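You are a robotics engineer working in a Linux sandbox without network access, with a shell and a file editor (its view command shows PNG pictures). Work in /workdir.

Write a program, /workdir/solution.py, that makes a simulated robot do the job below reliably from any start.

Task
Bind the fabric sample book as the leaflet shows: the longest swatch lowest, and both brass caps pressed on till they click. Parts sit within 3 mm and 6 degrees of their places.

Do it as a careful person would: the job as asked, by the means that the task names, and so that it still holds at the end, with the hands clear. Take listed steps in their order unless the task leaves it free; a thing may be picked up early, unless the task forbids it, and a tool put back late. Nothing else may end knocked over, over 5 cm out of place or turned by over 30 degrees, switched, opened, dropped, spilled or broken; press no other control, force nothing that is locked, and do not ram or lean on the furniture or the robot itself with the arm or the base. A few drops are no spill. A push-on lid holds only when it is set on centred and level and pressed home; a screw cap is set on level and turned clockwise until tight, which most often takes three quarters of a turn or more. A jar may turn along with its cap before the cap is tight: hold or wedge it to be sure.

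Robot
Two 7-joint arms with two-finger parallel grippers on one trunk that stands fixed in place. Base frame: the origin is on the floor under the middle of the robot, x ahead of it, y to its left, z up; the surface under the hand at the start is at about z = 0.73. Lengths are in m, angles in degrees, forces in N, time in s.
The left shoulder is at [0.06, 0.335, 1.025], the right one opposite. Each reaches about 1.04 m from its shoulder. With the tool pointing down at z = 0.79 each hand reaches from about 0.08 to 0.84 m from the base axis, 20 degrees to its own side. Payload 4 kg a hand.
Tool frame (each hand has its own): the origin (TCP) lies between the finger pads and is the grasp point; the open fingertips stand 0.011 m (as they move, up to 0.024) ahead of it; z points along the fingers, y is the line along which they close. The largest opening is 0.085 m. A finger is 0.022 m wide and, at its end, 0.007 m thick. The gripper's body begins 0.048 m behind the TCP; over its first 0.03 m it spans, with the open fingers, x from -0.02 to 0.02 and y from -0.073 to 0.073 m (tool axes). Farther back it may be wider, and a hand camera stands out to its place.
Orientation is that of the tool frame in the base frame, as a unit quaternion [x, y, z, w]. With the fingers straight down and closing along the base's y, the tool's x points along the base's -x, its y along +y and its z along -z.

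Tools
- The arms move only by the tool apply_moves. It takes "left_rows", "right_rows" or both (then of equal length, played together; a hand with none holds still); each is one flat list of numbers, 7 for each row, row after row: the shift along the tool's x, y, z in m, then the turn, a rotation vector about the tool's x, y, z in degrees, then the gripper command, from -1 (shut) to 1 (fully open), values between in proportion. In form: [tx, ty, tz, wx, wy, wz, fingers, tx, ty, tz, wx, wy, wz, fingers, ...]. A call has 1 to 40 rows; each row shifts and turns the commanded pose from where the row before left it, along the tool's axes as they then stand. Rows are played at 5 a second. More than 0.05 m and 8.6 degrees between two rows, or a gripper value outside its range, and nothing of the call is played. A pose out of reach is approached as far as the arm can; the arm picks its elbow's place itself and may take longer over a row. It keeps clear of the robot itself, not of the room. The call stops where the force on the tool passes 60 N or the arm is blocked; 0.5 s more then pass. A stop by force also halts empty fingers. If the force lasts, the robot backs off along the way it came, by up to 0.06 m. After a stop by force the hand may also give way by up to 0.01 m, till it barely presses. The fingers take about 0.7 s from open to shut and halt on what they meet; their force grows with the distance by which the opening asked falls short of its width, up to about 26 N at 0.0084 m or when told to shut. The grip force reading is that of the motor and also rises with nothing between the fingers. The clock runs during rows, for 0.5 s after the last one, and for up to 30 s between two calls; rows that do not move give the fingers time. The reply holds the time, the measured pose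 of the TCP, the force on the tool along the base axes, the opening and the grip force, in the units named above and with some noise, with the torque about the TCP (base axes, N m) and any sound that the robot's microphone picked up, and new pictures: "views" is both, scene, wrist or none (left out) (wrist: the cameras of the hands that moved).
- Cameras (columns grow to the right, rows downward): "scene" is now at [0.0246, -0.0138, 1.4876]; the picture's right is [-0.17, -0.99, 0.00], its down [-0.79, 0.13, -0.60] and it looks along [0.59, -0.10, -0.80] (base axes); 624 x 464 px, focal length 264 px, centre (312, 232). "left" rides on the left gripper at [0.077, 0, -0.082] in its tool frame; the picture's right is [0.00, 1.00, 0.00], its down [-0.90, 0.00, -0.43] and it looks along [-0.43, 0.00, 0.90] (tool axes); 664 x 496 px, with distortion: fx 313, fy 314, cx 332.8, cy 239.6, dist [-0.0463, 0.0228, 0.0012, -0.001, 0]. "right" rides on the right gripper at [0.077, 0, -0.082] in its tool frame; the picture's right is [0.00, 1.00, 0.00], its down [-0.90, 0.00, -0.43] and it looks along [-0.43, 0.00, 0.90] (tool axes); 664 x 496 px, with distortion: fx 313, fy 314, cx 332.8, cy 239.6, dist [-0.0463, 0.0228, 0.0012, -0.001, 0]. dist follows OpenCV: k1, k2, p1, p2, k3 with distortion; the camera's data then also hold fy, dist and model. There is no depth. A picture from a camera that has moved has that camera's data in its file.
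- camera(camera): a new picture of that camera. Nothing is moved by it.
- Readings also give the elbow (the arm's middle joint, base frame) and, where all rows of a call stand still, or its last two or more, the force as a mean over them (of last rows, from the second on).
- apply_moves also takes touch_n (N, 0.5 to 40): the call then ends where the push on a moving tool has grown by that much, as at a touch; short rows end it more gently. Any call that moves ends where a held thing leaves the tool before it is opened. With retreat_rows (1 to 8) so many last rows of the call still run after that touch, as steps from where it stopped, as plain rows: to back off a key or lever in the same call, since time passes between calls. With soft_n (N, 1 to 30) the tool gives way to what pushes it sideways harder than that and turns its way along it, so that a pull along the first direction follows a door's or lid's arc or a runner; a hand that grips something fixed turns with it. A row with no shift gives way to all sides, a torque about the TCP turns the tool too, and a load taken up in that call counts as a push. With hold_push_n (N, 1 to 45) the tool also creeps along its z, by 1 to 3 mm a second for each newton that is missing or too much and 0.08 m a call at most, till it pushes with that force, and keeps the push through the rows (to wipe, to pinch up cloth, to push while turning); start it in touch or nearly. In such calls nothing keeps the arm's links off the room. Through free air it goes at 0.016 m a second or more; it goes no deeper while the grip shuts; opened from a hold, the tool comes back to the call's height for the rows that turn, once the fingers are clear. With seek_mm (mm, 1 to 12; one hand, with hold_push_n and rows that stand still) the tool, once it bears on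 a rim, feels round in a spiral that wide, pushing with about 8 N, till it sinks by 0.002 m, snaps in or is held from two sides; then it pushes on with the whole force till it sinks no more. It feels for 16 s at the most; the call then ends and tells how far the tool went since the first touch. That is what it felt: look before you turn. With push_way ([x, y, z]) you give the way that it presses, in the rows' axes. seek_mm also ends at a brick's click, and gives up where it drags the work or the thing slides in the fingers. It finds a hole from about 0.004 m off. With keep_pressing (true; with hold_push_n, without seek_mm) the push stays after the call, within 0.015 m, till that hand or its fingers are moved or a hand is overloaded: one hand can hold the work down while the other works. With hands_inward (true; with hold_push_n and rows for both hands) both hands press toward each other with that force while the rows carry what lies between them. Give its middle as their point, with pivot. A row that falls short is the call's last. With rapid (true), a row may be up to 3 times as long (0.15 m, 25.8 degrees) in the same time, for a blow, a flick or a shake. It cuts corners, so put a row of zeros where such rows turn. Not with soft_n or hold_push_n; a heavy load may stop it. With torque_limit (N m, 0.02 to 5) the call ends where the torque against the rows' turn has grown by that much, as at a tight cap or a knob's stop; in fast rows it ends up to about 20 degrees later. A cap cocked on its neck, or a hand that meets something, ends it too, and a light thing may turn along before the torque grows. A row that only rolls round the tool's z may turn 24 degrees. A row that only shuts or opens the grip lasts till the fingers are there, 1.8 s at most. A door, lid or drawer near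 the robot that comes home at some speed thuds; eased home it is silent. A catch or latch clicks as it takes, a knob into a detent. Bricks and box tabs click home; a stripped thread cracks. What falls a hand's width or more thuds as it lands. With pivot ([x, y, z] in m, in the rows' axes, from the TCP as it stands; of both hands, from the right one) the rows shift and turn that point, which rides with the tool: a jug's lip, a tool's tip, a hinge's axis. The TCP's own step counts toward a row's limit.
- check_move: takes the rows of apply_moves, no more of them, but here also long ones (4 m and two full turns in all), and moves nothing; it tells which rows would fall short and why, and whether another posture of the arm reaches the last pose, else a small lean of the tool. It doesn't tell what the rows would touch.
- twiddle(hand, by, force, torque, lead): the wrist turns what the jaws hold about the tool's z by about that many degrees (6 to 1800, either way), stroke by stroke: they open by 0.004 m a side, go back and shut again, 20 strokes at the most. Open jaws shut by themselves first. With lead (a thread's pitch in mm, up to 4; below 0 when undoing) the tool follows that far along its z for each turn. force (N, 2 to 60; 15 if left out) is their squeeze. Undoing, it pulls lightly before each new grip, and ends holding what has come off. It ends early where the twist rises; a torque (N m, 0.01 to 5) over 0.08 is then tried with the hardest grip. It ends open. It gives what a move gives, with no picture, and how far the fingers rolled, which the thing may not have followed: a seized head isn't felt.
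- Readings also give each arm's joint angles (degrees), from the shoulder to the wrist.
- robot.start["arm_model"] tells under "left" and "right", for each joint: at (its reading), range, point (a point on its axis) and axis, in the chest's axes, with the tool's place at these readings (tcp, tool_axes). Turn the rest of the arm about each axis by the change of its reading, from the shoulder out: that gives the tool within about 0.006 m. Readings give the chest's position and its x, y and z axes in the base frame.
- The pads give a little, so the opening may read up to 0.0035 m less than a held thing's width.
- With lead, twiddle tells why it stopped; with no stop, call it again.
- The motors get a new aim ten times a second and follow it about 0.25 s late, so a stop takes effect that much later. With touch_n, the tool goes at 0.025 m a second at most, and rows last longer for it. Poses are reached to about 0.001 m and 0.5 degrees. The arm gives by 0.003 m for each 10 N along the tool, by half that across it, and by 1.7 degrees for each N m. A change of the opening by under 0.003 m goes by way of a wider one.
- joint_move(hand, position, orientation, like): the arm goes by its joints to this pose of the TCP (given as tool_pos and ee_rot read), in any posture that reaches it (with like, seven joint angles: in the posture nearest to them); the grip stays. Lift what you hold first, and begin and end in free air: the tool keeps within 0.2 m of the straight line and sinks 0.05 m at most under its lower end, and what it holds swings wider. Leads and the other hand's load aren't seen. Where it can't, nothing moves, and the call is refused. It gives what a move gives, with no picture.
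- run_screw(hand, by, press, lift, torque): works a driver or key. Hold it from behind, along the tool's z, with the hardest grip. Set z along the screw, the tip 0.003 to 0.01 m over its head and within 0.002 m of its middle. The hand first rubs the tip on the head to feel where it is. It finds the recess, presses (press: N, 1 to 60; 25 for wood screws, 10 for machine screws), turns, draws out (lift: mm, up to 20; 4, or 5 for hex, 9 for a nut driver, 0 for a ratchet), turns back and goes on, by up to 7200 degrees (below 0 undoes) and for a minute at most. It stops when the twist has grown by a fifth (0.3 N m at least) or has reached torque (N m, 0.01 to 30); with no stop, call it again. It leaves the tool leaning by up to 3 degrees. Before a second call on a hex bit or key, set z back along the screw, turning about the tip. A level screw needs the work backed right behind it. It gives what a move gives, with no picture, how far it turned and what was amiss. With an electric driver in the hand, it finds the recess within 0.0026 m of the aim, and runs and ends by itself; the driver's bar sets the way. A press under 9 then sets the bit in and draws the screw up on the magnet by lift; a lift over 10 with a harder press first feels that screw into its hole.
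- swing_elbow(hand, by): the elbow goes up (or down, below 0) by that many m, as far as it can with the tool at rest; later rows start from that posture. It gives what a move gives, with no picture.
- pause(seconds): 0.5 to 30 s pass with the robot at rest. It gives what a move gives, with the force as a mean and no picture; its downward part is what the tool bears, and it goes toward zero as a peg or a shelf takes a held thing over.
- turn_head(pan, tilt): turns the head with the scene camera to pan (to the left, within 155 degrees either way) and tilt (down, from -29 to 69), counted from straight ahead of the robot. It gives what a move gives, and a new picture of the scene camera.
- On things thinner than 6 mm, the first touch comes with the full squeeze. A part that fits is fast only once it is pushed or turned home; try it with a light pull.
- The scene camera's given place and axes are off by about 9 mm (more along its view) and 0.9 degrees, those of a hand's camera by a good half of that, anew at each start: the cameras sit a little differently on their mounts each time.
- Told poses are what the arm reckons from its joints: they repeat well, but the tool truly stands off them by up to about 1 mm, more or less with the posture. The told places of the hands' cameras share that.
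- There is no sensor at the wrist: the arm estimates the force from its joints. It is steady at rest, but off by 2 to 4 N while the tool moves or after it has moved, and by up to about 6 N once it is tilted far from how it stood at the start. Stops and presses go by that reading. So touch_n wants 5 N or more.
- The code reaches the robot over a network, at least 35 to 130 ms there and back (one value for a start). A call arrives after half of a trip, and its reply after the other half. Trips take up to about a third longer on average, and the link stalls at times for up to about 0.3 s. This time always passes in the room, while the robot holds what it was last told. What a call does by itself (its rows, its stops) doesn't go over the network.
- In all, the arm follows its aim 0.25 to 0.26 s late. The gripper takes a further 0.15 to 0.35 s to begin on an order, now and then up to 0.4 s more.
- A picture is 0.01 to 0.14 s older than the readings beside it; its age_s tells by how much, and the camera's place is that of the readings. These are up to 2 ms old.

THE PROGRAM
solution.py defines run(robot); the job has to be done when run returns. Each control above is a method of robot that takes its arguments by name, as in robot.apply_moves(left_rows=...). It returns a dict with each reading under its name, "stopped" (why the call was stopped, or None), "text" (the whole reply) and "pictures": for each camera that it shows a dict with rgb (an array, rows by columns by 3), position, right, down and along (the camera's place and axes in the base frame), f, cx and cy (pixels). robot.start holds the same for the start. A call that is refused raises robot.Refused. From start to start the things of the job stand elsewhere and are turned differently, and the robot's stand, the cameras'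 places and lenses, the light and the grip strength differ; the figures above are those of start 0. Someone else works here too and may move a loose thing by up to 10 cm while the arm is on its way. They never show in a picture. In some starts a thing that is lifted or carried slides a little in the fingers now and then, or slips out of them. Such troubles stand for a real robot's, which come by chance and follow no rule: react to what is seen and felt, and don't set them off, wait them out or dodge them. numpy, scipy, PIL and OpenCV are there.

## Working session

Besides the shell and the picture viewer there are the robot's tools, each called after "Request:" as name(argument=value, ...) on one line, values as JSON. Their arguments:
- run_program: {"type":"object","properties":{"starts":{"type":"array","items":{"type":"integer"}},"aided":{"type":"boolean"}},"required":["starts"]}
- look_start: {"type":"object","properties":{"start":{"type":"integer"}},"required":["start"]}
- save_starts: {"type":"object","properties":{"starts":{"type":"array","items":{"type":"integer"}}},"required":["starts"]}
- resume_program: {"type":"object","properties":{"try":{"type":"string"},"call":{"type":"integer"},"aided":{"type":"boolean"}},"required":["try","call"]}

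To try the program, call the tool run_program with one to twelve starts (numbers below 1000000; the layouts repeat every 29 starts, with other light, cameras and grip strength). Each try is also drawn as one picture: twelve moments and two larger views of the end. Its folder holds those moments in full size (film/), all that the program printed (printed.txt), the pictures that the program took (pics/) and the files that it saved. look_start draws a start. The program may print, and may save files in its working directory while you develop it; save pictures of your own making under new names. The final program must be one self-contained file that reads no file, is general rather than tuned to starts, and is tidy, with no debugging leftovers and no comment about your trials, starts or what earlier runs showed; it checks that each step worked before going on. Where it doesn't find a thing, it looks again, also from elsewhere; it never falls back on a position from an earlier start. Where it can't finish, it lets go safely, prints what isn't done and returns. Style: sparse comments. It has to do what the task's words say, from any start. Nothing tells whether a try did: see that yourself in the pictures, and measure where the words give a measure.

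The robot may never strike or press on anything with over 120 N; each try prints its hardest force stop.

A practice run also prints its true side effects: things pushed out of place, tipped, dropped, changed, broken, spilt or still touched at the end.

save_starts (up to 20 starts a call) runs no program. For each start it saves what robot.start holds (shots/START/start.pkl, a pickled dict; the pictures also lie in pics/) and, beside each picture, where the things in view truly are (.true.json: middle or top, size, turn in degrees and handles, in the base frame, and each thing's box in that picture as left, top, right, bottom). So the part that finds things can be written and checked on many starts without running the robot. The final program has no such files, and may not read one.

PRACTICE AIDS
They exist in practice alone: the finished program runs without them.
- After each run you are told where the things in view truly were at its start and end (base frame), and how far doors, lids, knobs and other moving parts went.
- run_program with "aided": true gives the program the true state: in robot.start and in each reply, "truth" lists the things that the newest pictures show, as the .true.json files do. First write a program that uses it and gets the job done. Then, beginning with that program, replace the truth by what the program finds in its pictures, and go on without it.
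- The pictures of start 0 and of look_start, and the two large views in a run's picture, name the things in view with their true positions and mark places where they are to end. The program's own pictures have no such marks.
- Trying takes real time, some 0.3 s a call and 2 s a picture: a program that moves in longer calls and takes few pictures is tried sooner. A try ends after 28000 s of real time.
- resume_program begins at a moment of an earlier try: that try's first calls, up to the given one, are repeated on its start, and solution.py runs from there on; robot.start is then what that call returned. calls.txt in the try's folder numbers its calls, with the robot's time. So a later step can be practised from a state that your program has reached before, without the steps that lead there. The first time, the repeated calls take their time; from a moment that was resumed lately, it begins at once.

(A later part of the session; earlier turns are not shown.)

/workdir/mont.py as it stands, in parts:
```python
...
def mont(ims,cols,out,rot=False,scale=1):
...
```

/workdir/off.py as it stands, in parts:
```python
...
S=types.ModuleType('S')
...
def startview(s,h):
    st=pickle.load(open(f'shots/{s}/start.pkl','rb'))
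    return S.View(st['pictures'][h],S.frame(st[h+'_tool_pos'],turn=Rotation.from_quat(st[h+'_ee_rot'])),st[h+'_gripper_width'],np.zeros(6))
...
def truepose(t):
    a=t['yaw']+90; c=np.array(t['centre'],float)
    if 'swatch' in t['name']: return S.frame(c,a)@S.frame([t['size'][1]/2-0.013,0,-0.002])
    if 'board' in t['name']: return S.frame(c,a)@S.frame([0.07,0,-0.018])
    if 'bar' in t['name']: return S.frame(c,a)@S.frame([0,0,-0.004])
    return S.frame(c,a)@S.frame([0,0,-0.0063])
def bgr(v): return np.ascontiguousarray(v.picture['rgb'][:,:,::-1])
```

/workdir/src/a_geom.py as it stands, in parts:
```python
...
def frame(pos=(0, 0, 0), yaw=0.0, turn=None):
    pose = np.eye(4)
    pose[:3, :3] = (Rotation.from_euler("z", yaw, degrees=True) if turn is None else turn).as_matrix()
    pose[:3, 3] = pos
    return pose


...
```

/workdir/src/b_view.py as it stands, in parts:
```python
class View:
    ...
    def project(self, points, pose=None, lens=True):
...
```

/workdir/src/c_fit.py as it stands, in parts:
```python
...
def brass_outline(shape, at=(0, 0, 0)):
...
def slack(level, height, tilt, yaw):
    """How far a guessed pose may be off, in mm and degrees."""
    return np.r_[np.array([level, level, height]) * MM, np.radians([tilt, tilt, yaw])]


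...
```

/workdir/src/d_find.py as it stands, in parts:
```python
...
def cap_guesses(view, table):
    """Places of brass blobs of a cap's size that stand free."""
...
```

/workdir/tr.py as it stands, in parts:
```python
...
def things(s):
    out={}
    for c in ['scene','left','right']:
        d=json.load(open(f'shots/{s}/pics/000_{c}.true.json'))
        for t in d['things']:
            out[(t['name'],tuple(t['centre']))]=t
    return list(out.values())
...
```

```bash
cd /workdir && ls && wc -l src/* && cat src/a_geom.py src/b_view.py
```

```text
body.py
cal0r.pkl
geo.py
lib0.py
mont.py
off.py
pics
runs
shots
solution.py
src
start0
t1.py
t2.py
t3.py
tr.py
v
  113 src/a_geom.py
   87 src/b_view.py
  128 src/c_fit.py
  123 src/d_find.py
   55 src/e_know.py
  506 total
"""Binds the fabric sample book: seven swatches, longest first, the clamp bar, two snap caps."""
import itertools
from collections import namedtuple

import cv2
import numpy as np
from scipy.optimize import least_squares
from scipy.spatial.transform import Rotation

MM = 0.001
UP = np.array([0.0, 0.0, 1.0])
NOMINAL_TABLE = 0.73

# The kit. A plate's frame lies midway between its holes, on its underside, with x toward the
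# header's end; the board's lies between the posts on its top; a cap's lies in its mouth.
Plate = namedtuple("Plate", "name front back half low high tint")


def swatch(name, length, tint):
    return Plate(name + " swatch", 13 * MM, (13 - length) * MM, 25 * MM, 0.0, 4.5 * MM, np.array(tint))


# A tint is the logarithm of the fabric's colour over that of the white header card.
SWATCHES = [
    swatch("blue", 160, (-1.07, -0.92, -0.58)),
    swatch("yellow", 143, (-0.25, -0.46, -1.06)),
    swatch("green", 126, (-1.20, -0.81, -0.97)),
    swatch("pink", 109, (-0.18, -0.47, -0.40)),
    swatch("grey", 92, (-0.70, -0.66, -0.58)),
    swatch("red", 75, (-0.46, -1.15, -1.13)),
    swatch("teal", 58, (-1.33, -0.70, -0.59)),
]
BAR = Plate("clamp bar", 14 * MM, -14 * MM, 29 * MM, 0.0, 8 * MM, None)
BOARD = Plate("back board", 18 * MM, -158 * MM, 35 * MM, -12 * MM, 0.0, None)
LAYERS = SWATCHES + [BAR]
HEADER = 13 * MM
HOLES = np.array([[0, 15, 0], [0, -15, 0]]) * MM
HOLE_RADIUS = 3.5 * MM
REST_HEIGHT = 12 * MM
POST_HEIGHT = 48 * MM
POST_SHAPE = np.array([(39.5, 3.0), (44.0, 3.0), (46.5, 2.4), (48.0, 1.5)]) * MM
CAP_SHAPE = np.array([(0.0, 7.4), (10.5, 7.4), (12.0, 6.3), (13.0, 3.0)]) * MM
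CAP_RADIUS, CAP_HEIGHT = 7.4 * MM, 13 * MM


def frame(pos=(0, 0, 0), yaw=0.0, turn=None):
    pose = np.eye(4)
    pose[:3, :3] = (Rotation.from_euler("z", yaw, degrees=True) if turn is None else turn).as_matrix()
    pose[:3, 3] = pos
    return pose


def carry(pose, points):
    return np.asarray(points) @ pose[:3, :3].T + pose[:3, 3]


def shifted(pose, by):
    return frame(by) @ pose


def inverse(pose):
    return np.linalg.inv(pose)


def rotation(pose):
    return Rotation.from_matrix(pose[:3, :3])


def yaw_of(pose):
    return float(np.degrees(np.arctan2(pose[1, 0], pose[0, 0])))


def tilt_of(pose):
    return float(np.degrees(np.arccos(np.clip(pose[2, 2], -1, 1))))


def wrap(angle, period=360.0):
    return (angle + period / 2) % period - period / 2


def gap(one, other):
    return float(np.linalg.norm(one[:3, 3] - other[:3, 3]))


def angle_between(one, other):
    return float(np.degrees((rotation(one).inv() * rotation(other)).magnitude()))


def grid(xs, ys, zs):
    return np.array(list(itertools.product(xs, ys, zs)), float)


def circle(radius, count):
    angles = np.arange(count) * 2 * np.pi / count
    return radius * np.stack([np.cos(angles), np.sin(angles), 0 * angles], 1)


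def finger_reach(width):
    """How far the fingertips stand ahead of the TCP; they swing on a parallel linkage."""
    return 11 * MM + 0.965 * (np.sqrt(0.0571 ** 2 - (width / 2 - 4.9 * MM) ** 2) - 0.043)


def finger_boxes(width):
    """Corner points of convex pieces that cover both fingers, in the tool frame."""
    tip, boxes = finger_reach(width), []
    sections = [(0, 11, 7), (19, 11, 11), (36, 14, 14), (45, 19, 31), (75, 19, 36)]
    for side in (1, -1):
        rings = [grid((-x * MM, x * MM), (side * width / 2, side * (width / 2 + y * MM)), [tip - z * MM])
                 for z, x, y in sections]
        boxes += [np.vstack(pair) for pair in zip(rings, rings[1:])]
    return boxes


class View:
    """One picture of a hand camera, with the correction of its mount."""

    def __init__(self, picture, tool, width, mount):
        self.picture, self.tool, self.width = picture, tool, width
        axes = np.array([picture["right"], picture["down"], picture["along"]]).T
        self.told = frame(picture["position"], turn=Rotation.from_matrix(axes))
        self.rgb = cv2.GaussianBlur(np.asarray(picture["rgb"], np.float32), (0, 0), 0.7)
        self.colour = np.log(self.rgb + 10)
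        self.brass = self.colour[..., 1] - self.colour[..., 2]
        self.set_mount(mount)

    def set_mount(self, mount):
        self.pose = self.mounted(mount)
        self.eye = self.pose[:3, 3]
        self.clear = np.ones(self.brass.shape, np.float32)
        self.clear[:3] = self.clear[-3:] = self.clear[:, :3] = self.clear[:, -3:] = 0
        body = grid((-0.02, 0.02), (-0.073, 0.073), (-0.075, -0.046))
        for box in finger_boxes(self.width) + [body]:
            self.paint(self.clear, carry(self.tool, box))
        if not np.any(mount):
            self.clear = cv2.erode(self.clear, np.ones((15, 15), np.uint8))

    def mounted(self, mount):
        return self.told @ frame(mount[:3], turn=Rotation.from_rotvec(mount[3:]))

    def paint(self, mask, points):
        """Blanks the convex outline of these points."""
        hull = cv2.convexHull(np.round(self.project(points, lens=False)).astype(np.int32))
        cv2.fillConvexPoly(mask, hull, 0)

    def project(self, points, pose=None, lens=True):
        pose, pic = self.pose if pose is None else pose, self.picture
        local = (points - pose[:3, 3]) @ pose[:3, :3]
        depth = np.maximum(local[..., 2], 0.01)
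        x, y = local[..., 0] / depth, local[..., 1] / depth
        k1, k2, p1, p2, k3 = pic.get("dist", (0,) * 5)
        r2 = np.minimum(x * x + y * y, 2.0 if lens else 1.0)
        gain = 1 + r2 * (k1 + r2 * (k2 + r2 * k3))
        x, y = (x * gain + 2 * p1 * x * y + p2 * (r2 + 2 * x * x), y * gain + p1 * (r2 + 2 * y * y) + 2 * p2 * x * y)
        return np.stack([pic["f"] * x + pic["cx"], pic.get("fy", pic["f"]) * y + pic["cy"]], -1)

    def pixel_size(self, point):
        return float(np.linalg.norm(point - self.eye)) / self.picture["f"]

    def read(self, image, pixels):
        flat = np.asarray(pixels, np.float32).reshape(-1, pixels.shape[-2], 2)
        values = cv2.remap(image, flat, None, cv2.INTER_LINEAR, borderMode=cv2.BORDER_REPLICATE)
        return values.reshape(pixels.shape[:-1] + image.shape[2:])

    def look_up(self, image, points):
        """The image's values at those of the points that are in sight."""
        pixels = self.project(points)
        return self.read(image, pixels)[self.read(self.clear, pixels) > 0.99]

    def raised(self, point, height):
        """The point at this height on the line of sight through the given one."""
        return self.eye + (point - self.eye) * (height - self.eye[2]) / (point[2] - self.eye[2])


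class Plan:
    """A view redrawn from straight above, true to scale at one height."""

    def __init__(self, view, height, cell):
        self.cell, self.height = cell, height
        span = min(1.25 * (view.eye[2] - height), 0.45)
        self.corner = view.eye[:2] - span
        steps = np.arange(int(2 * span / cell)) * cell
        points = np.stack(np.broadcast_arrays(self.corner[0] + steps[None], self.corner[1] + steps[:, None], height), -1)
        pixels = view.project(points)
        self.colour, self.brass = view.read(view.colour, pixels), view.read(view.brass, pixels)
        self.clear = (view.read(view.clear, pixels) > 0.99).astype(np.uint8)

    def point(self, column, row):
        return np.array([self.corner[0] + column * self.cell, self.corner[1] + row * self.cell, self.height])

    def ring(self, image, radius, count):
        return np.stack([np.roll(image, (int(round(y)), int(round(x))), (0, 1))
                         for x, y, _ in circle(radius / self.cell, count)])

    def peaks(self, score, floor, apart, most):
        size = int(apart / self.cell) | 1
        rows, columns = np.nonzero((score > floor) & (score >= cv2.dilate(score, np.ones((size, size), np.uint8))))
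        order = np.argsort(-score[rows, columns])[:most]
        return [(self.point(columns[i], rows[i]), float(score[rows[i], columns[i]])) for i in order]
```

```bash
cd /workdir && cat src/c_fit.py src/d_find.py src/e_know.py
```

```text
# An outline is a function of (pose, view). It gives points in the part's frame and the outward
# directions there in the picture, and whether the edge is one of brass.
def plate_outline(plate, holes=False):
    corners = np.array([(plate.front, -plate.half), (plate.front, plate.half),
                        (plate.back, plate.half), (plate.back, -plate.half)])

    def line(start, end, z):
        length = np.linalg.norm(end - start)
        along = (end - start) / length
        steps = np.linspace(3 * MM, length - 3 * MM, int(np.clip(length / (3 * MM), 8, 28)))[:, None]
        return np.c_[start + steps * along, np.full(len(steps), z)], np.tile([*along, 0], (len(steps), 1))

    def outline(pose, view):
        eye, pieces = carry(inverse(pose), view.eye), []
        for start, end in zip(corners, np.roll(corners, -1, 0)):
            facing = (eye[:2] - start) @ [end[1] - start[1], start[0] - end[0]] > 0
            pieces.append(line(start, end, plate.low if facing else plate.high))
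        if plate.tint is not None:
            pieces.append(line(np.array([-HEADER, plate.half]), np.array([-HEADER, -plate.half]), plate.high))
        for hole in HOLES if holes else []:
            rim = circle(1.0, 12)
            pieces.append((hole + HOLE_RADIUS * rim + UP * plate.high / 2, np.cross(UP, rim)))
        points, along = (np.vstack(part) for part in zip(*pieces))
        step = view.project(carry(pose, points + MM * along)) - view.project(carry(pose, points))
        return points, np.c_[-step[:, 1], step[:, 0]] / np.linalg.norm(step, axis=1)[:, None], False

    return outline


def brass_outline(shape, at=(0, 0, 0)):
    surface = np.vstack([circle(radius, 48) + UP * z for z, radius in shape]) + at
    directions = circle(1.0, 32)[:, :2]

    def outline(pose, view):
        outermost = np.argmax(view.project(carry(pose, surface)) @ directions.T, 0)
        return surface[outermost], directions, True

    return outline


def post_outline(hole):
    whole = brass_outline(POST_SHAPE, hole)

    def outline(pose, view):
        points, normals, _ = whole(pose, view)
        foot, top = view.project(carry(pose, hole + np.outer(POST_SHAPE[:2, 0], UP)))
        keep = normals @ (top - foot) > -0.3 * np.linalg.norm(top - foot)
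        return points[keep], normals[keep], True

    return outline


def seek_edges(view, pose, outline, reach):
    """Looks across the outline for edges. Gives the points, normals, edge pixels and their strengths."""
    points, normals, brass = outline(pose, view)
    world = carry(pose, points)
    pixels = view.project(world)
    seen = view.read(view.clear, pixels) > 0.99
    if not seen.any():
        return points[:0], normals[:0], pixels[:0], np.zeros(0)
    points, normals, pixels = points[seen], normals[seen], pixels[seen]
    span = max(reach / view.pixel_size(world[seen].mean(0)), 2.0)
    steps = np.arange(-int(2 * span) - 3, int(2 * span) + 4) / 2
    lines = pixels[:, None] + steps[None, :, None] * normals[:, None]
    sideways = normals[:, None, ::-1] * [1, -1]
    profile = np.mean([view.read(view.brass if brass else view.rgb, lines + k * sideways) for k in (-1, 0, 1)], 0)
    fall = profile[:, :-4] - profile[:, 4:]
    if brass:
        change = np.maximum(fall, 0)
        level = np.ones(len(points))
    else:
        change = np.linalg.norm(fall, axis=2)
        level = np.linalg.norm(profile, axis=2).mean(1) + 25
    steps = steps[2:-2]
    inner = change[:, 1:-1]
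    peaks = np.where((inner >= change[:, :-2]) & (inner >= change[:, 2:]), inner, 0)
    best = np.argmax(peaks * np.exp(-0.5 * (steps[1:-1] / span) ** 2), 1)
    rows = np.arange(len(points))
    before, at, after = (change[rows, best + k] for k in range(3))
    offset = steps[best + 1] + np.clip(0.25 * (before - after) / np.minimum(before - 2 * at + after, -1e-6), -0.5, 0.5)
    strength = np.clip((peaks[rows, best] / level - 0.04) / 0.08, 0, 1)
    return points, normals, pixels + offset[:, None] * normals, strength


def nudged(pose, change):
    moved = pose.copy()
    moved[:3, :3] = Rotation.from_rotvec(change[3:]).as_matrix() @ pose[:3, :3]
    moved[:3, 3] += change[:3]
    return moved


def slack(level, height, tilt, yaw):
    """How far a guessed pose may be off, in mm and degrees."""
    return np.r_[np.array([level, level, height]) * MM, np.radians([tilt, tilt, yaw])]


Fit = namedtuple("Fit", "pose score count")


def fit(outlines, guess, views, sigma, reaches=(4, 2.5, 1.5, 1)):
    """Lays the outlines on the edges in the views. The score is the share of points that lie on one."""
    change = np.zeros(6)
    for reach in reaches:
        pose = nudged(guess, change)
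        found = [(view, *seek_edges(view, pose, outline, reach * MM)) for view in views for outline in outlines]
        strength = np.concatenate([item[4] for item in found])
        if len(strength) < 8:
            return Fit(guess, 0.0, 0)
        pixel = np.concatenate([np.full(len(item[4]), item[0].pixel_size(pose[:3, 3])) for item in found])

        def misses(trial, found=found):
            moved = nudged(guess, trial)
            return np.concatenate([((view.project(carry(moved, points)) - edges) * normals).sum(1)
                                   for view, points, normals, edges, _ in found])

        miss = misses(change)
        slope = np.stack([(misses(change + 1e-5 * axis) - miss) / 1e-5 for axis in np.eye(6)], 1)
        step = np.zeros(6)
        for share in (1.0, 0.6, 0.4, 0.3, 0.3):
            scale = np.maximum(share * reach * MM / pixel, 0.6)
            weight = strength / (1 + ((miss + slope @ step) / scale) ** 2) ** 2
            step = -np.linalg.solve(slope.T @ (weight[:, None] * slope) + np.diag(sigma ** -2.0),
                                    slope.T @ (weight * miss) + change / sigma ** 2)
        change = change + step
    on_edge = np.abs(miss + slope @ step) < np.maximum(0.6 * MM / pixel, 1.0)
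    return Fit(nudged(guess, change), float(np.mean(on_edge * (strength > 0.25))), len(strength))


def hole_pixel(view, point):
    """The middle of the dark hole near this point of a header, or None."""
    pixel, radius = view.project(point), HOLE_RADIUS / view.pixel_size(point)
    steps = np.arange(-2.0, 2.01, 0.1) * radius
    offsets = np.stack(np.meshgrid(steps, steps), -1)
    distance = np.linalg.norm(offsets, axis=2) / radius
    for _ in range(3):
        if view.read(view.clear, pixel + offsets).min() < 0.99:
            return None
        light = view.read(view.rgb, pixel + offsets).mean(2)
        white, dark = np.median(light[distance > 1.6]), np.percentile(light[distance < 1.0], 60)
        if dark > 0.8 * white:
            return None
        weight = np.clip((0.88 * white - light) / (0.88 * white - dark), 0, 1) * (distance < 1.7)
        pixel = pixel + (weight[..., None] * offsets).sum((0, 1)) / weight.sum()
    return pixel


def fabric_tint(view, pose):
    """The fabric's tint, if an even white card and an even cloth lie where the pose says."""
    card = np.vstack([grid((-9, 9), (-20, -12, -4, 4, 12, 20), [4.5]), grid([0], (-6, 0, 6), [4.5])])
    cloth = grid(np.arange(-40, -17, 4.4), np.arange(-18, 19, 6), [4.5])
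    card, cloth = (view.look_up(view.colour, carry(pose, points * MM)) for points in (card, cloth))
    if len(card) < 8 or len(cloth) < 12:
        return None
    white, colour = np.median(card, 0), np.median(cloth, 0)
    if np.percentile(np.abs(card - white).max(1), 85) > 0.25 or np.percentile(np.abs(cloth - colour).max(1), 75) > 0.3:
        return None
    return colour - white


def tint_miss(tint, plate):
    miss = tint - plate.tint
    return float(np.hypot(np.linalg.norm(miss - miss.mean()), 0.5 * miss.mean()))


def nearest_swatch(tint):
    return min(SWATCHES, key=lambda plate: tint_miss(tint, plate))


def swatch_guesses(view, table):
    """Poses of all headers in the view: two dark holes the right way apart, with fabric to one side."""
    plan = Plan(view, table + REST_HEIGHT + 2 * MM, MM)
    light = cv2.GaussianBlur(plan.colour.mean(2), (0, 0), 1.0)
    ring = plan.ring(light, 7 * MM, 12)
    score = (1.5 * ring.min(0) - 0.5 * ring.max(0) - light) * cv2.erode(plan.clear, np.ones((11, 11), np.uint8))
    holes = []
    for point, _ in plan.peaks(score, 0.08, 9 * MM, 60):
        pixel = hole_pixel(view, point)
        if pixel is not None:
            slope = (view.project(point + MM * np.eye(3)[:2]) - view.project(point)).T
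            holes.append(point + MM * np.r_[np.linalg.solve(slope, pixel - view.project(point)), 0])
    guesses = []
    for left, right in itertools.permutations(holes, 2):
        scale = np.linalg.norm(left - right) / np.linalg.norm(HOLES[0] - HOLES[1])
        if not 0.85 < scale < 1.35:
            continue
        middle = (left + right) / 2
        if abs(scale - 1) > 0.025:
            middle = view.eye + (middle - view.eye) / scale
        pose = frame(middle - UP * 2 * MM, np.degrees(np.arctan2(*(left - right)[1::-1])) - 90)
        tint = fabric_tint(view, pose)
        if tint is not None:
            guesses.append((pose, tint))
    return guesses


def dark_rectangles(view, plate, height, most=6):
    """Poses at which the plate's outline lies on edges that are darker inside, best first."""
    cell = 1.5 * MM
    plan = Plan(view, height, cell)
    light = cv2.GaussianBlur(plan.colour[..., 1], (0, 0), 0.7)
    clear = cv2.erode(plan.clear, np.ones((5, 5), np.uint8)).astype(np.float32)
    slopes = [cv2.Sobel(light, cv2.CV_32F, *order, scale=0.25) for order in ((1, 0), (0, 1))]
    length, width = (plate.front - plate.back) / cell, 2 * plate.half / cell
    size = light.shape[::-1]
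    best, best_yaw = np.zeros_like(light), np.zeros_like(light)
    for yaw in np.arange(0, 180, 2.0 if plate is BOARD else 5.0):
        turn = cv2.getRotationMatrix2D((size[0] / 2, size[1] / 2), yaw, 1.0)
        cos, sin = np.cos(np.radians(yaw)), np.sin(np.radians(yaw))
        seen = cv2.warpAffine(clear, turn, size)
        sides = []
        for slope, axis, half, box in ((cos * slopes[0] + sin * slopes[1], 1, length / 2, (1, int(width - 3) | 1)),
                                       (cos * slopes[1] - sin * slopes[0], 0, width / 2, (int(length - 3) | 1, 1))):
            slope = cv2.warpAffine(slope.astype(np.float32), turn, size)
            for sign in (1, -1):
                edge = np.clip(sign * slope / 0.15, -0.5, 1) * seen + 0.25 * (1 - seen)
                edge = cv2.dilate(cv2.blur(edge, box), np.ones((3, 3), np.uint8))
                sides.append(np.roll(edge, -sign * int(round(half)), axis))
        score = cv2.warpAffine(0.6 * np.mean(sides, 0) + 0.4 * np.min(sides, 0), turn, size, flags=cv2.WARP_INVERSE_MAP)
        best_yaw[score > best] = yaw
        best = np.maximum(best, score)
    poses = []
    for point, _ in plan.peaks(cv2.GaussianBlur(best, (0, 0), 0.8), 0.3, 15 * MM, most):
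        column, row = np.round((point[:2] - plan.corner) / cell).astype(int)
        poses.append(frame(point - UP * plate.high, best_yaw[row, column]))
    return poses


def walnut_share(view, pose, plate):
    """The share of the plate's rim that has the dull red-brown of the board and the bar."""
    rim = grid(np.linspace(plate.back + 4 * MM, plate.front - 4 * MM, 9), (4 * MM - plate.half, plate.half - 4 * MM), [plate.high])
    colour = view.look_up(view.colour, carry(pose, rim))
    if len(colour) < 4:
        return 0.0
    red, yellow = colour[:, 0] - colour[:, 1], colour[:, 1] - colour[:, 2]
    return float(np.mean((red - yellow > 0.07) & (red > 0.12) & (red < 0.75)))


def brass_at(view, points):
    values = view.look_up(view.brass, np.atleast_2d(points))
    return float(np.median(values)) if len(values) else None


def cap_guesses(view, table):
    """Places of brass blobs of a cap's size that stand free."""
    plan = Plan(view, table + 8 * MM, 1.5 * MM)
    core = cv2.GaussianBlur(plan.brass, (0, 0), 2.0)
    around = np.sort(plan.ring(cv2.GaussianBlur(plan.brass, (0, 0), 1.0), 15 * MM, 16), 0)[-3]
    score = (core - around) * cv2.erode(plan.clear, np.ones((9, 9), np.uint8))
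    return [(point - UP * 8 * MM, value) for point, value in plan.peaks(score, 0.2, 18 * MM, 8)]


def is_swatch(view, pose, plate):
    tint = fabric_tint(view, pose)
    return tint is not None and nearest_swatch(tint) is plate and tint_miss(tint, plate) < 0.3


def see_swatches(view, table):
    """All swatches in the view, as (plate, fit)."""
    found = []
    for pose, tint in swatch_guesses(view, table):
        plate = nearest_swatch(tint)
        if tint_miss(tint, plate) < 0.3:
            result = fit([plate_outline(plate, True)], pose, [view], slack(3, 5, 3, 3))
            if result.score > 0.5 and is_swatch(view, result.pose, plate):
                found.append((plate, result))
    return found


def see_bars(view, table):
    found = []
    for pose in dark_rectangles(view, BAR, table + REST_HEIGHT + BAR.high / 2):
        result = fit([plate_outline(BAR)], shifted(pose, UP * BAR.high / 2), [view], slack(3, 6, 2, 4))
        if result.score > 0.6 and result.count > 28 and walnut_share(view, result.pose, BAR) > 0.7:
            found.append(result)
    return found


def posts_seen(view, board):
    """How much more brassy than the board it is where the two posts should be; None if they are hidden."""
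    ground = brass_at(view, carry(board, grid((-0.02, 0, 0.012), (-0.031, 0.031), [0])))
    posts = [brass_at(view, carry(board, hole + np.outer([42, 44, 46], UP * MM))) for hole in HOLES]
    return None if ground is None or None in posts else min(posts) - ground


def see_boards(view, table):
    found = []
    for pose in dark_rectangles(view, BOARD, table - BOARD.low, 3):
        for turn in (0, 180):
            guess = pose @ frame(yaw=turn) @ frame((-(BOARD.front + BOARD.back) / 2, 0, 0))
            result = fit([plate_outline(BOARD)], guess, [view], slack(3, 2, 0.3, 2))
            if result.score > 0.45 and result.count > 45 and walnut_share(view, result.pose, BOARD) > 0.55:
                brass = max(posts_seen(view, result.pose @ frame(shift)) or 0 for shift in grid(*[(-0.002, 0, 0.002)] * 2, [0]))
                if brass > 0.35:
                    found.append(result)
    return found


def see_caps(view, table):
    found = []
    for point, _ in cap_guesses(view, table):
        result = fit([brass_outline(CAP_SHAPE)], frame(point), [view], slack(3, 0.5, 1, 1))
        if result.score > 0.6 and result.count > 20:
            found.append(result)
    return found
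```

```bash
cd /workdir && cat off.py t3.py lib0.py body.py tr.py mont.py geo.py
```

```text
import pickle,glob,numpy as np,cv2,sys,types,json
from scipy.spatial.transform import Rotation
from mont import mont
from tr import things
S=types.ModuleType('S')
exec(compile(''.join(open(f).read() for f in sorted(glob.glob('/workdir/src/[a-z]_*.py'))),'S','exec'),S.__dict__)
def startview(s,h):
    st=pickle.load(open(f'shots/{s}/start.pkl','rb'))
    return S.View(st['pictures'][h],S.frame(st[h+'_tool_pos'],turn=Rotation.from_quat(st[h+'_ee_rot'])),st[h+'_gripper_width'],np.zeros(6))
def oldview(f,mount=np.zeros(6)):
    o=pickle.load(open(f,'rb')); p=list(o['pictures'].values())[0]
    return S.View(p,S.frame(o['tool'][0],turn=Rotation.from_quat(o['tool'][1])),o['width'],mount)
def truepose(t):
    a=t['yaw']+90; c=np.array(t['centre'],float)
    if 'swatch' in t['name']: return S.frame(c,a)@S.frame([t['size'][1]/2-0.013,0,-0.002])
    if 'board' in t['name']: return S.frame(c,a)@S.frame([0.07,0,-0.018])
    if 'bar' in t['name']: return S.frame(c,a)@S.frame([0,0,-0.004])
    return S.frame(c,a)@S.frame([0,0,-0.0063])
def bgr(v): return np.ascontiguousarray(v.picture['rgb'][:,:,::-1])
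from off import *
import time
from collections import Counter
C=Counter(); t0=time.time(); sc={}
for s in range(29):
    T=things(s)
    for h in ('left','right'):
        v=startview(s,h)
        F=[(p.name.split()[0],f) for p,f in S.see_swatches(v,0.73)]+[('bar',f) for f in S.see_bars(v,0.73)]+[('board',f) for f in S.see_boards(v,0.73)]+[('post cap',f) for f in S.see_caps(v,0.73)]
        used=set()
        for t in T:
            k=t['name'].split()[0] if 'swatch' in t['name'] else ([x for x in('bar','board','post cap') if x in t['name']] or [None])[0]
            if k is None: continue
            P=truepose(t); per={'bar':180,'post cap':1}.get(k,360)
            m=[i for i,(n,f) in enumerate(F) if n==k and np.linalg.norm((f.pose-P)[:2,3])<0.025 and abs(S.wrap(S.yaw_of(f.pose)-S.yaw_of(P),per))<15]
            box={'board':S.grid((-.158,.018),(-.035,.035),[0,0.05]),'bar':S.grid((-.014,.014),(-.03,.03),[0]),'post cap':S.grid((-.014,.014),(-.014,.014),[0])}.get(k,S.grid((-0.04,0.013),(-.03,.03),[0]))
            vis=len(v.look_up(v.brass,S.carry(P,box)))==len(box)
            C[k,'vis']+=vis
            if m: used|=set(m); C[k,'ok']+=1; sc.setdefault(k,[]).append(F[m[0]][1].score)
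            elif vis: print('miss',s,h,k,np.round(v.project(P[:3,3])),end='; ')
        for i,(n,f) in enumerate(F):
            if i not in used: print('FALSE',s,h,n,np.round(f.pose[:3,3],3),round(S.yaw_of(f.pose)),round(f.score,2),np.round(v.project(f.pose[:3,3])))
print(dict(C),time.time()-t0)
for k,a in sc.items(): print(k,np.round(np.percentile(a,[0,10,50]),2))
import numpy as np, cv2, pickle, json
from scipy.spatial.transform import Rotation as Rot
def ori(psi=0,lean=0,roll=0):
    return Rot.from_euler('ZYX',[psi,-lean,180+roll],degrees=True)
def tip(w): return 0.011+0.965*(np.sqrt(0.0571**2-(w/2-0.0049)**2)-0.043)
class Bot:
    def __init__(s,robot):
        s.r=robot; s.last=robot.start; s.g={h:(2*robot.start[h+'_gripper_width']/0.085-1) for h in('left','right')}
        s.g={h:float(np.clip(v,-1,1)) for h,v in s.g.items()}
        s.aim={h:s.pose(h) for h in s.g}
    def pose(s,h):
        return np.array(s.last[h+'_tool_pos']),Rot.from_quat(s.last[h+'_ee_rot'])
    def go(s,h,p=None,R=None,w=None,step=0.04,hold=0,say=True,**kw):
        p0,R0=s.aim[h]
        if R is None:R=R0
        if p is None:p=p0
        if w is not None:s.g[h]=float(np.clip(2*w/0.085-1,-1,1))
        p=np.array(p,float)
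        rv=(R0.inv()*R).as_rotvec()
        n=int(max(1,np.ceil(np.linalg.norm(p-p0)/step),np.ceil(np.degrees(np.linalg.norm(rv))/8)))
        rows=[];Rc=R0
        for i in range(n):
            d=Rc.inv().apply((p-p0)/n)
            rows+=list(d)+list(np.degrees(rv/n))+[s.g[h]]
            Rc=Rc*Rot.from_rotvec(rv/n)
        rows+=[0,0,0,0,0,0,s.g[h]]*hold
        s.last=s.r.apply_moves(**{h+'_rows':[float(x) for x in rows]},**kw)
        q,Q=s.pose(h)
        s.aim[h]=(p,R) if not s.last['stopped'] else (q,Q)
        if say: print(h,'go',np.round(p,4),'err',np.round((q-p)*1000,1),np.round(np.degrees((Q*R.inv()).as_rotvec()),2),'F',s.last[h+'_force'],'w',s.last[h+'_gripper_width'],s.last[h+'_finger_force'],(s.last['stopped'] or '')[:50],'t',s.last['clock'],[l for l in s.last['text'].split('\n') if 'sound' in l or 'hear' in l or 'click' in l])
        return s.last
    def snap(s,h,name):
        o=s.r.camera(camera=h)
        o['tool']=(s.last[h+'_tool_pos'],s.last[h+'_ee_rot']); o['width']=s.last[h+'_gripper_width']
        pickle.dump(o,open(f'{name}.pkl','wb'))
        return o
def run(robot):
    b=Bot(robot)
    b.g={'left':0.7,'right':0.5}
    park={'left':[0.45,0.35,0.95],'right':[0.45,-0.35,0.95]}
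    Z=np.array([0,0,1.]);X=np.array([1.,0,0])
    lean=20;L=np.radians(lean);W=0.015
    low=tip(W)*np.cos(L)+0.011*np.sin(L); back=tip(W)*np.sin(L)-0.011*np.cos(L)+0.008
    for h,c,post in [('left',[0.475,0.095,0],[0.762,-0.034,0]),('right',[0.514,-0.276,0],[0.762,-0.064,0])]:
        p=np.array(c)-X*back+Z*(0.732+low)
        b.go(h,[p[0],p[1],0.84],ori(0,lean),w=0.03); b.go(h,p+Z*0.03,hold=2); b.snap(h,h+'_0')
        b.go(h,p,step=0.01,touch_n=6)
        b.go(h,w=0.0); b.go(h,hold=1); b.snap(h,h+'_1')
        zc=0.802+low
        b.go(h,[p[0],p[1],zc],step=0.02)
        q=np.array(post)-X*back
        b.go(h,q-X*0.025+Z*zc,hold=2); b.snap(h,h+'_2')
        t=q+Z*(zc-0.007); b.go(h,t,hold=2)
        for i in range(2):
            b.aim[h]=(b.pose(h)[0],b.aim[h][1]); b.go(h,t,hold=1)
        b.snap(h,h+'_3')
        for i in range(22):
            o=b.go(h,t-Z*0.001*(i+1),hold=2)
            if i==0 or 'click' in o['text']: print(o['text'],o.keys())
            if o[h+'_force'][2]>35 or 'click' in o['text']: break
        b.snap(h,h+'_4')
        b.go(h,b.aim[h][0]-Z*0.001,hold=2); b.go(h,b.aim[h][0]-Z*0.001,hold=2)
        b.go(h,w=0.024); b.go(h,q+Z*0.83,step=0.02,hold=2); o=b.snap(h,h+'_5')
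        print([(x['name'][:18],x['centre'],x['yaw'],x['tilt'],x['foot_top_z']) for x in o['truth'] if 'cap' in x['name'] or 'book' in x['name']])
        b.go(h,park[h])
import json,pickle,sys
def things(s):
    out={}
    for c in ['scene','left','right']:
        d=json.load(open(f'shots/{s}/pics/000_{c}.true.json'))
        for t in d['things']:
            out[(t['name'],tuple(t['centre']))]=t
    return list(out.values())
if __name__=='__main__':
  for s in range(29):
    st=pickle.load(open(f'shots/{s}/start.pkl','rb'))
    print('==',s,st['left_tool_pos'],st['right_tool_pos'],st['head pan, tilt'],st['chest position'])
    for t in things(s):
        if s<4 or any(k in t['name'] for k in ['board','rest','post cap','bar']):
            print('   ',t['name'],t['centre'],t['size'],t['yaw'])
import cv2,numpy as np,sys,glob
def mont(ims,cols,out,rot=False,scale=1):
    ims=[cv2.imread(i) if isinstance(i,str) else i for i in ims]
    if rot: ims=[cv2.rotate(i,cv2.ROTATE_180) for i in ims]
    if scale!=1: ims=[cv2.resize(i,None,fx=scale,fy=scale,interpolation=cv2.INTER_CUBIC if scale>1 else cv2.INTER_AREA) for i in ims]
    h=max(i.shape[0] for i in ims);w=max(i.shape[1] for i in ims)
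    ims=[cv2.copyMakeBorder(i,0,h-i.shape[0],0,w-i.shape[1],0) for i in ims]
    while len(ims)%cols: ims.append(np.zeros_like(ims[0]))
    cv2.imwrite(out,np.vstack([np.hstack(ims[i:i+cols]) for i in range(0,len(ims),cols)]))
import numpy as np, cv2, pickle
from scipy.spatial.transform import Rotation as Rot
from scipy.optimize import least_squares
from tr import things
from mont import mont
P=[pickle.load(open(f'runs/005_start0/o{k}.pkl','rb'))['pictures']['right'] for k in range(17)]
def cam(p,c):
    R=np.array([p['right'],p['down'],p['along']]).T; u,_,v=np.linalg.svd(R); R=u@v
    return np.array(p['position'])+R@c[:3], R@Rot.from_rotvec(c[3:6]).as_matrix()
def proj(p,c,X):
    o,R=cam(p,c); Y=(X-o)@R; x=Y[...,0]/Y[...,2]; y=Y[...,1]/Y[...,2]; r=x*x+y*y
    k1,k2,p1,p2,k3=p['dist']; k1=k1+c[9]; g=1+k1*r+k2*r*r
    return np.stack([(p['f']+c[6])*(x*g+2*p1*x*y+p2*(r+2*x*x))+p['cx']+c[7],(p['fy']+c[6])*(y*g+p1*(r+2*y*y)+2*p2*x*y)+p['cy']+c[8]],-1)
H=[]
for t in things(0):
    if 'swatch' in t['name']:
        a=np.radians(t['yaw']+90); e=np.array([np.cos(a),np.sin(a),0]); n=np.array([-e[1],e[0],0])
        for s in(1,-1): H.append(np.array(t['centre'])+e*(t['size'][1]/2-0.014)+s*0.015*n)
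H=np.array(H); H0=H.copy(); c=np.zeros(10)
for it in range(3):
    obs=[]
    for i,p in enumerate(P):
        g=p['rgb'].astype(np.float32).mean(2)
        for j,h in enumerate(H):
            uv=proj(p,c,h); d=np.linalg.norm(h-p['position']); r=313*0.0035/d
            if not(25<uv[0]<640 and 25<uv[1]<470) or (h-p['position'])@p['along']<0.05: continue
            u,v=np.round(uv).astype(int); s=min(24,int(r*(3 if it==0 else 2.2)))
            w=g[v-s:v+s+1,u-s:u+s+1]; white=np.percentile(w,70)
            m=(w<0.62*white).astype(np.uint8); n,lab,st,ce=cv2.connectedComponentsWithStats(m)
            for k in range(1,n):
                x,y,ww,hh,a=st[k]
                if x>0 and y>0 and x+ww<2*s+1 and y+hh<2*s+1 and 0.4<a/(np.pi*r*r)<1.6:
                    mm=cv2.dilate((lab==k).astype(np.uint8),np.ones((3,3)))>0; dark=np.percentile(w[lab==k],50)
                    wt=np.clip((0.85*white-w)/(0.85*white-dark),0,1)*mm; yy,xx=np.mgrid[:2*s+1,:2*s+1]
                    obs.append((i,j,u-s+(wt*xx).sum()/wt.sum(),v-s+(wt*yy).sum()/wt.sum()));break
    obs=np.array(obs); I=obs[:,0].astype(int);J=obs[:,1].astype(int)
    for free in ([6,10] if it==2 else [6]):
        def res(x):
            cc=np.zeros(10); cc[:free]=x[:free]; X=x[free:].reshape(-1,3)
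            return np.concatenate([(proj(P[i],cc,X[J[I==i]])-obs[I==i,2:]).ravel() for i in range(len(P))]+[(X-H0).ravel()*20])
        o=least_squares(res,np.r_[c[:free],H.ravel()],loss='soft_l1',f_scale=0.5,x_scale='jac')
        print(len(obs),'cal',np.round(o.x[:3]*1000,2),np.round(np.degrees(o.x[3:6]),2),np.round(o.x[6:free],3),'rms',np.sqrt(np.mean(o.fun**2)),np.median(abs(o.fun)))
        if free==6: c[:6]=o.x[:6]; H=o.x[6:].reshape(-1,3)
print(np.round((H-H0)*1000,2)); print(np.linalg.norm(H[::2]-H[1::2],axis=1))
for i in range(len(P)):
    r=proj(P[i],c,H[J[I==i]])-obs[I==i,2:]
    if len(r): print(i,len(r),np.round(r.mean(0),2),np.round(r.std(0),2))
def ortho(p,cx,cy,z,w,h,res=0.0001):
    xs=cx-(np.arange(int(h/res))-h/res/2)*res; ys=cy-(np.arange(int(w/res))-w/res/2)*res
    X=np.stack(np.broadcast_arrays(xs[:,None],ys[None,:],z),-1); uv=proj(p,c,X).astype(np.float32)
    im=cv2.remap(p['rgb'][:,:,::-1].copy(),uv[...,0],uv[...,1],cv2.INTER_CUBIC)
    st=int(round(0.01/res))
    im[::st,::2]=(0,255,0); im[::2,::st]=(0,255,0)
    return im
pickle.dump(c,open('cal0r.pkl','wb'))
m=(H[10]+H[11])/2
mont([ortho(P[2],m[0],m[1],0.746,0.08,0.06,0.000125),ortho(P[14],0.692,0.047,0.75,0.08,0.06,0.000125),ortho(P[11],0.77,-0.048,0.74,0.08,0.06,0.000125),ortho(P[11],0.61,-0.048,0.74,0.08,0.06,0.000125),ortho(P[11],0.77,-0.048,0.787,0.08,0.06,0.000125),ortho(P[12],0.77,-0.048,0.787,0.08,0.06,0.000125)],3,'v/a.png')
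```

```bash
cd /workdir && cat > t4.py <<'E'
from off import *
ims=[]
for s,h in [(0,'left'),(3,'left'),(9,'left'),(11,'right')]:
    v=startview(s,h); im=bgr(v)
    G=S.cap_guesses(v,0.73)
    for t in things(s):
        if 'post cap' in t['name']:
            P=truepose(t); uv=v.project(P[:3,3]+[0,0,0.007])
            if not(20<uv[0]<640 and 20<uv[1]<470): continue
            g=[(np.round(p,3),round(x,2)) for p,x in G if np.linalg.norm(p-P[:3,3])<0.03]
            f=S.fit([S.brass_outline(S.CAP_SHAPE)],S.frame(g[0][0]) if g else P,[v],S.slack(3,0.5,1,1))
            u,w=uv.astype(int)
            print(s,h,P[:3,3].round(3),g,f.score,f.count,v.brass[w-4:w+5,u-4:u+5].max().round(2),v.brass[w-18,u].round(2))
            ims.append(im[w-20:w+20,u-20:u+20]); ims.append(cv2.cvtColor(np.clip(v.brass[w-20:w+20,u-20:u+20]*200,0,255).astype(np.uint8),cv2.COLOR_GRAY2BGR))
mont(ims,6,'v/a.png',scale=5)
E
python t4.py
```

```text
0 left [0.475 0.095 0.73 ] [(array([0.469, 0.099, 0.73 ]), 0.59)] 0.46875 32 1.14 0.14
3 left [0.439 0.003 0.73 ] [(array([0.444, 0.005, 0.73 ]), 0.68)] 0.3125 32 1.52 0.18
3 left [0.521 0.039 0.73 ] [(array([0.525, 0.041, 0.73 ]), 0.7)] 0.40625 32 1.59 0.31
9 left [0.549 0.169 0.73 ] [(array([0.551, 0.17 , 0.73 ]), 0.57)] 0.53125 32 1.15 0.29
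9 left [ 0.535 -0.106  0.73 ] [(array([ 0.536, -0.104,  0.73 ]), 0.8)] 0.25 32 1.54 0.31
11 right [ 0.527 -0.171  0.73 ] [(array([ 0.53 , -0.173,  0.73 ]), 0.58)] 0.5625 32 1.3 0.44
11 right [ 0.49  -0.003  0.73 ] [(array([ 0.49 , -0.006,  0.73 ]), 0.6)] 0.5 32 1.64 0.41
```

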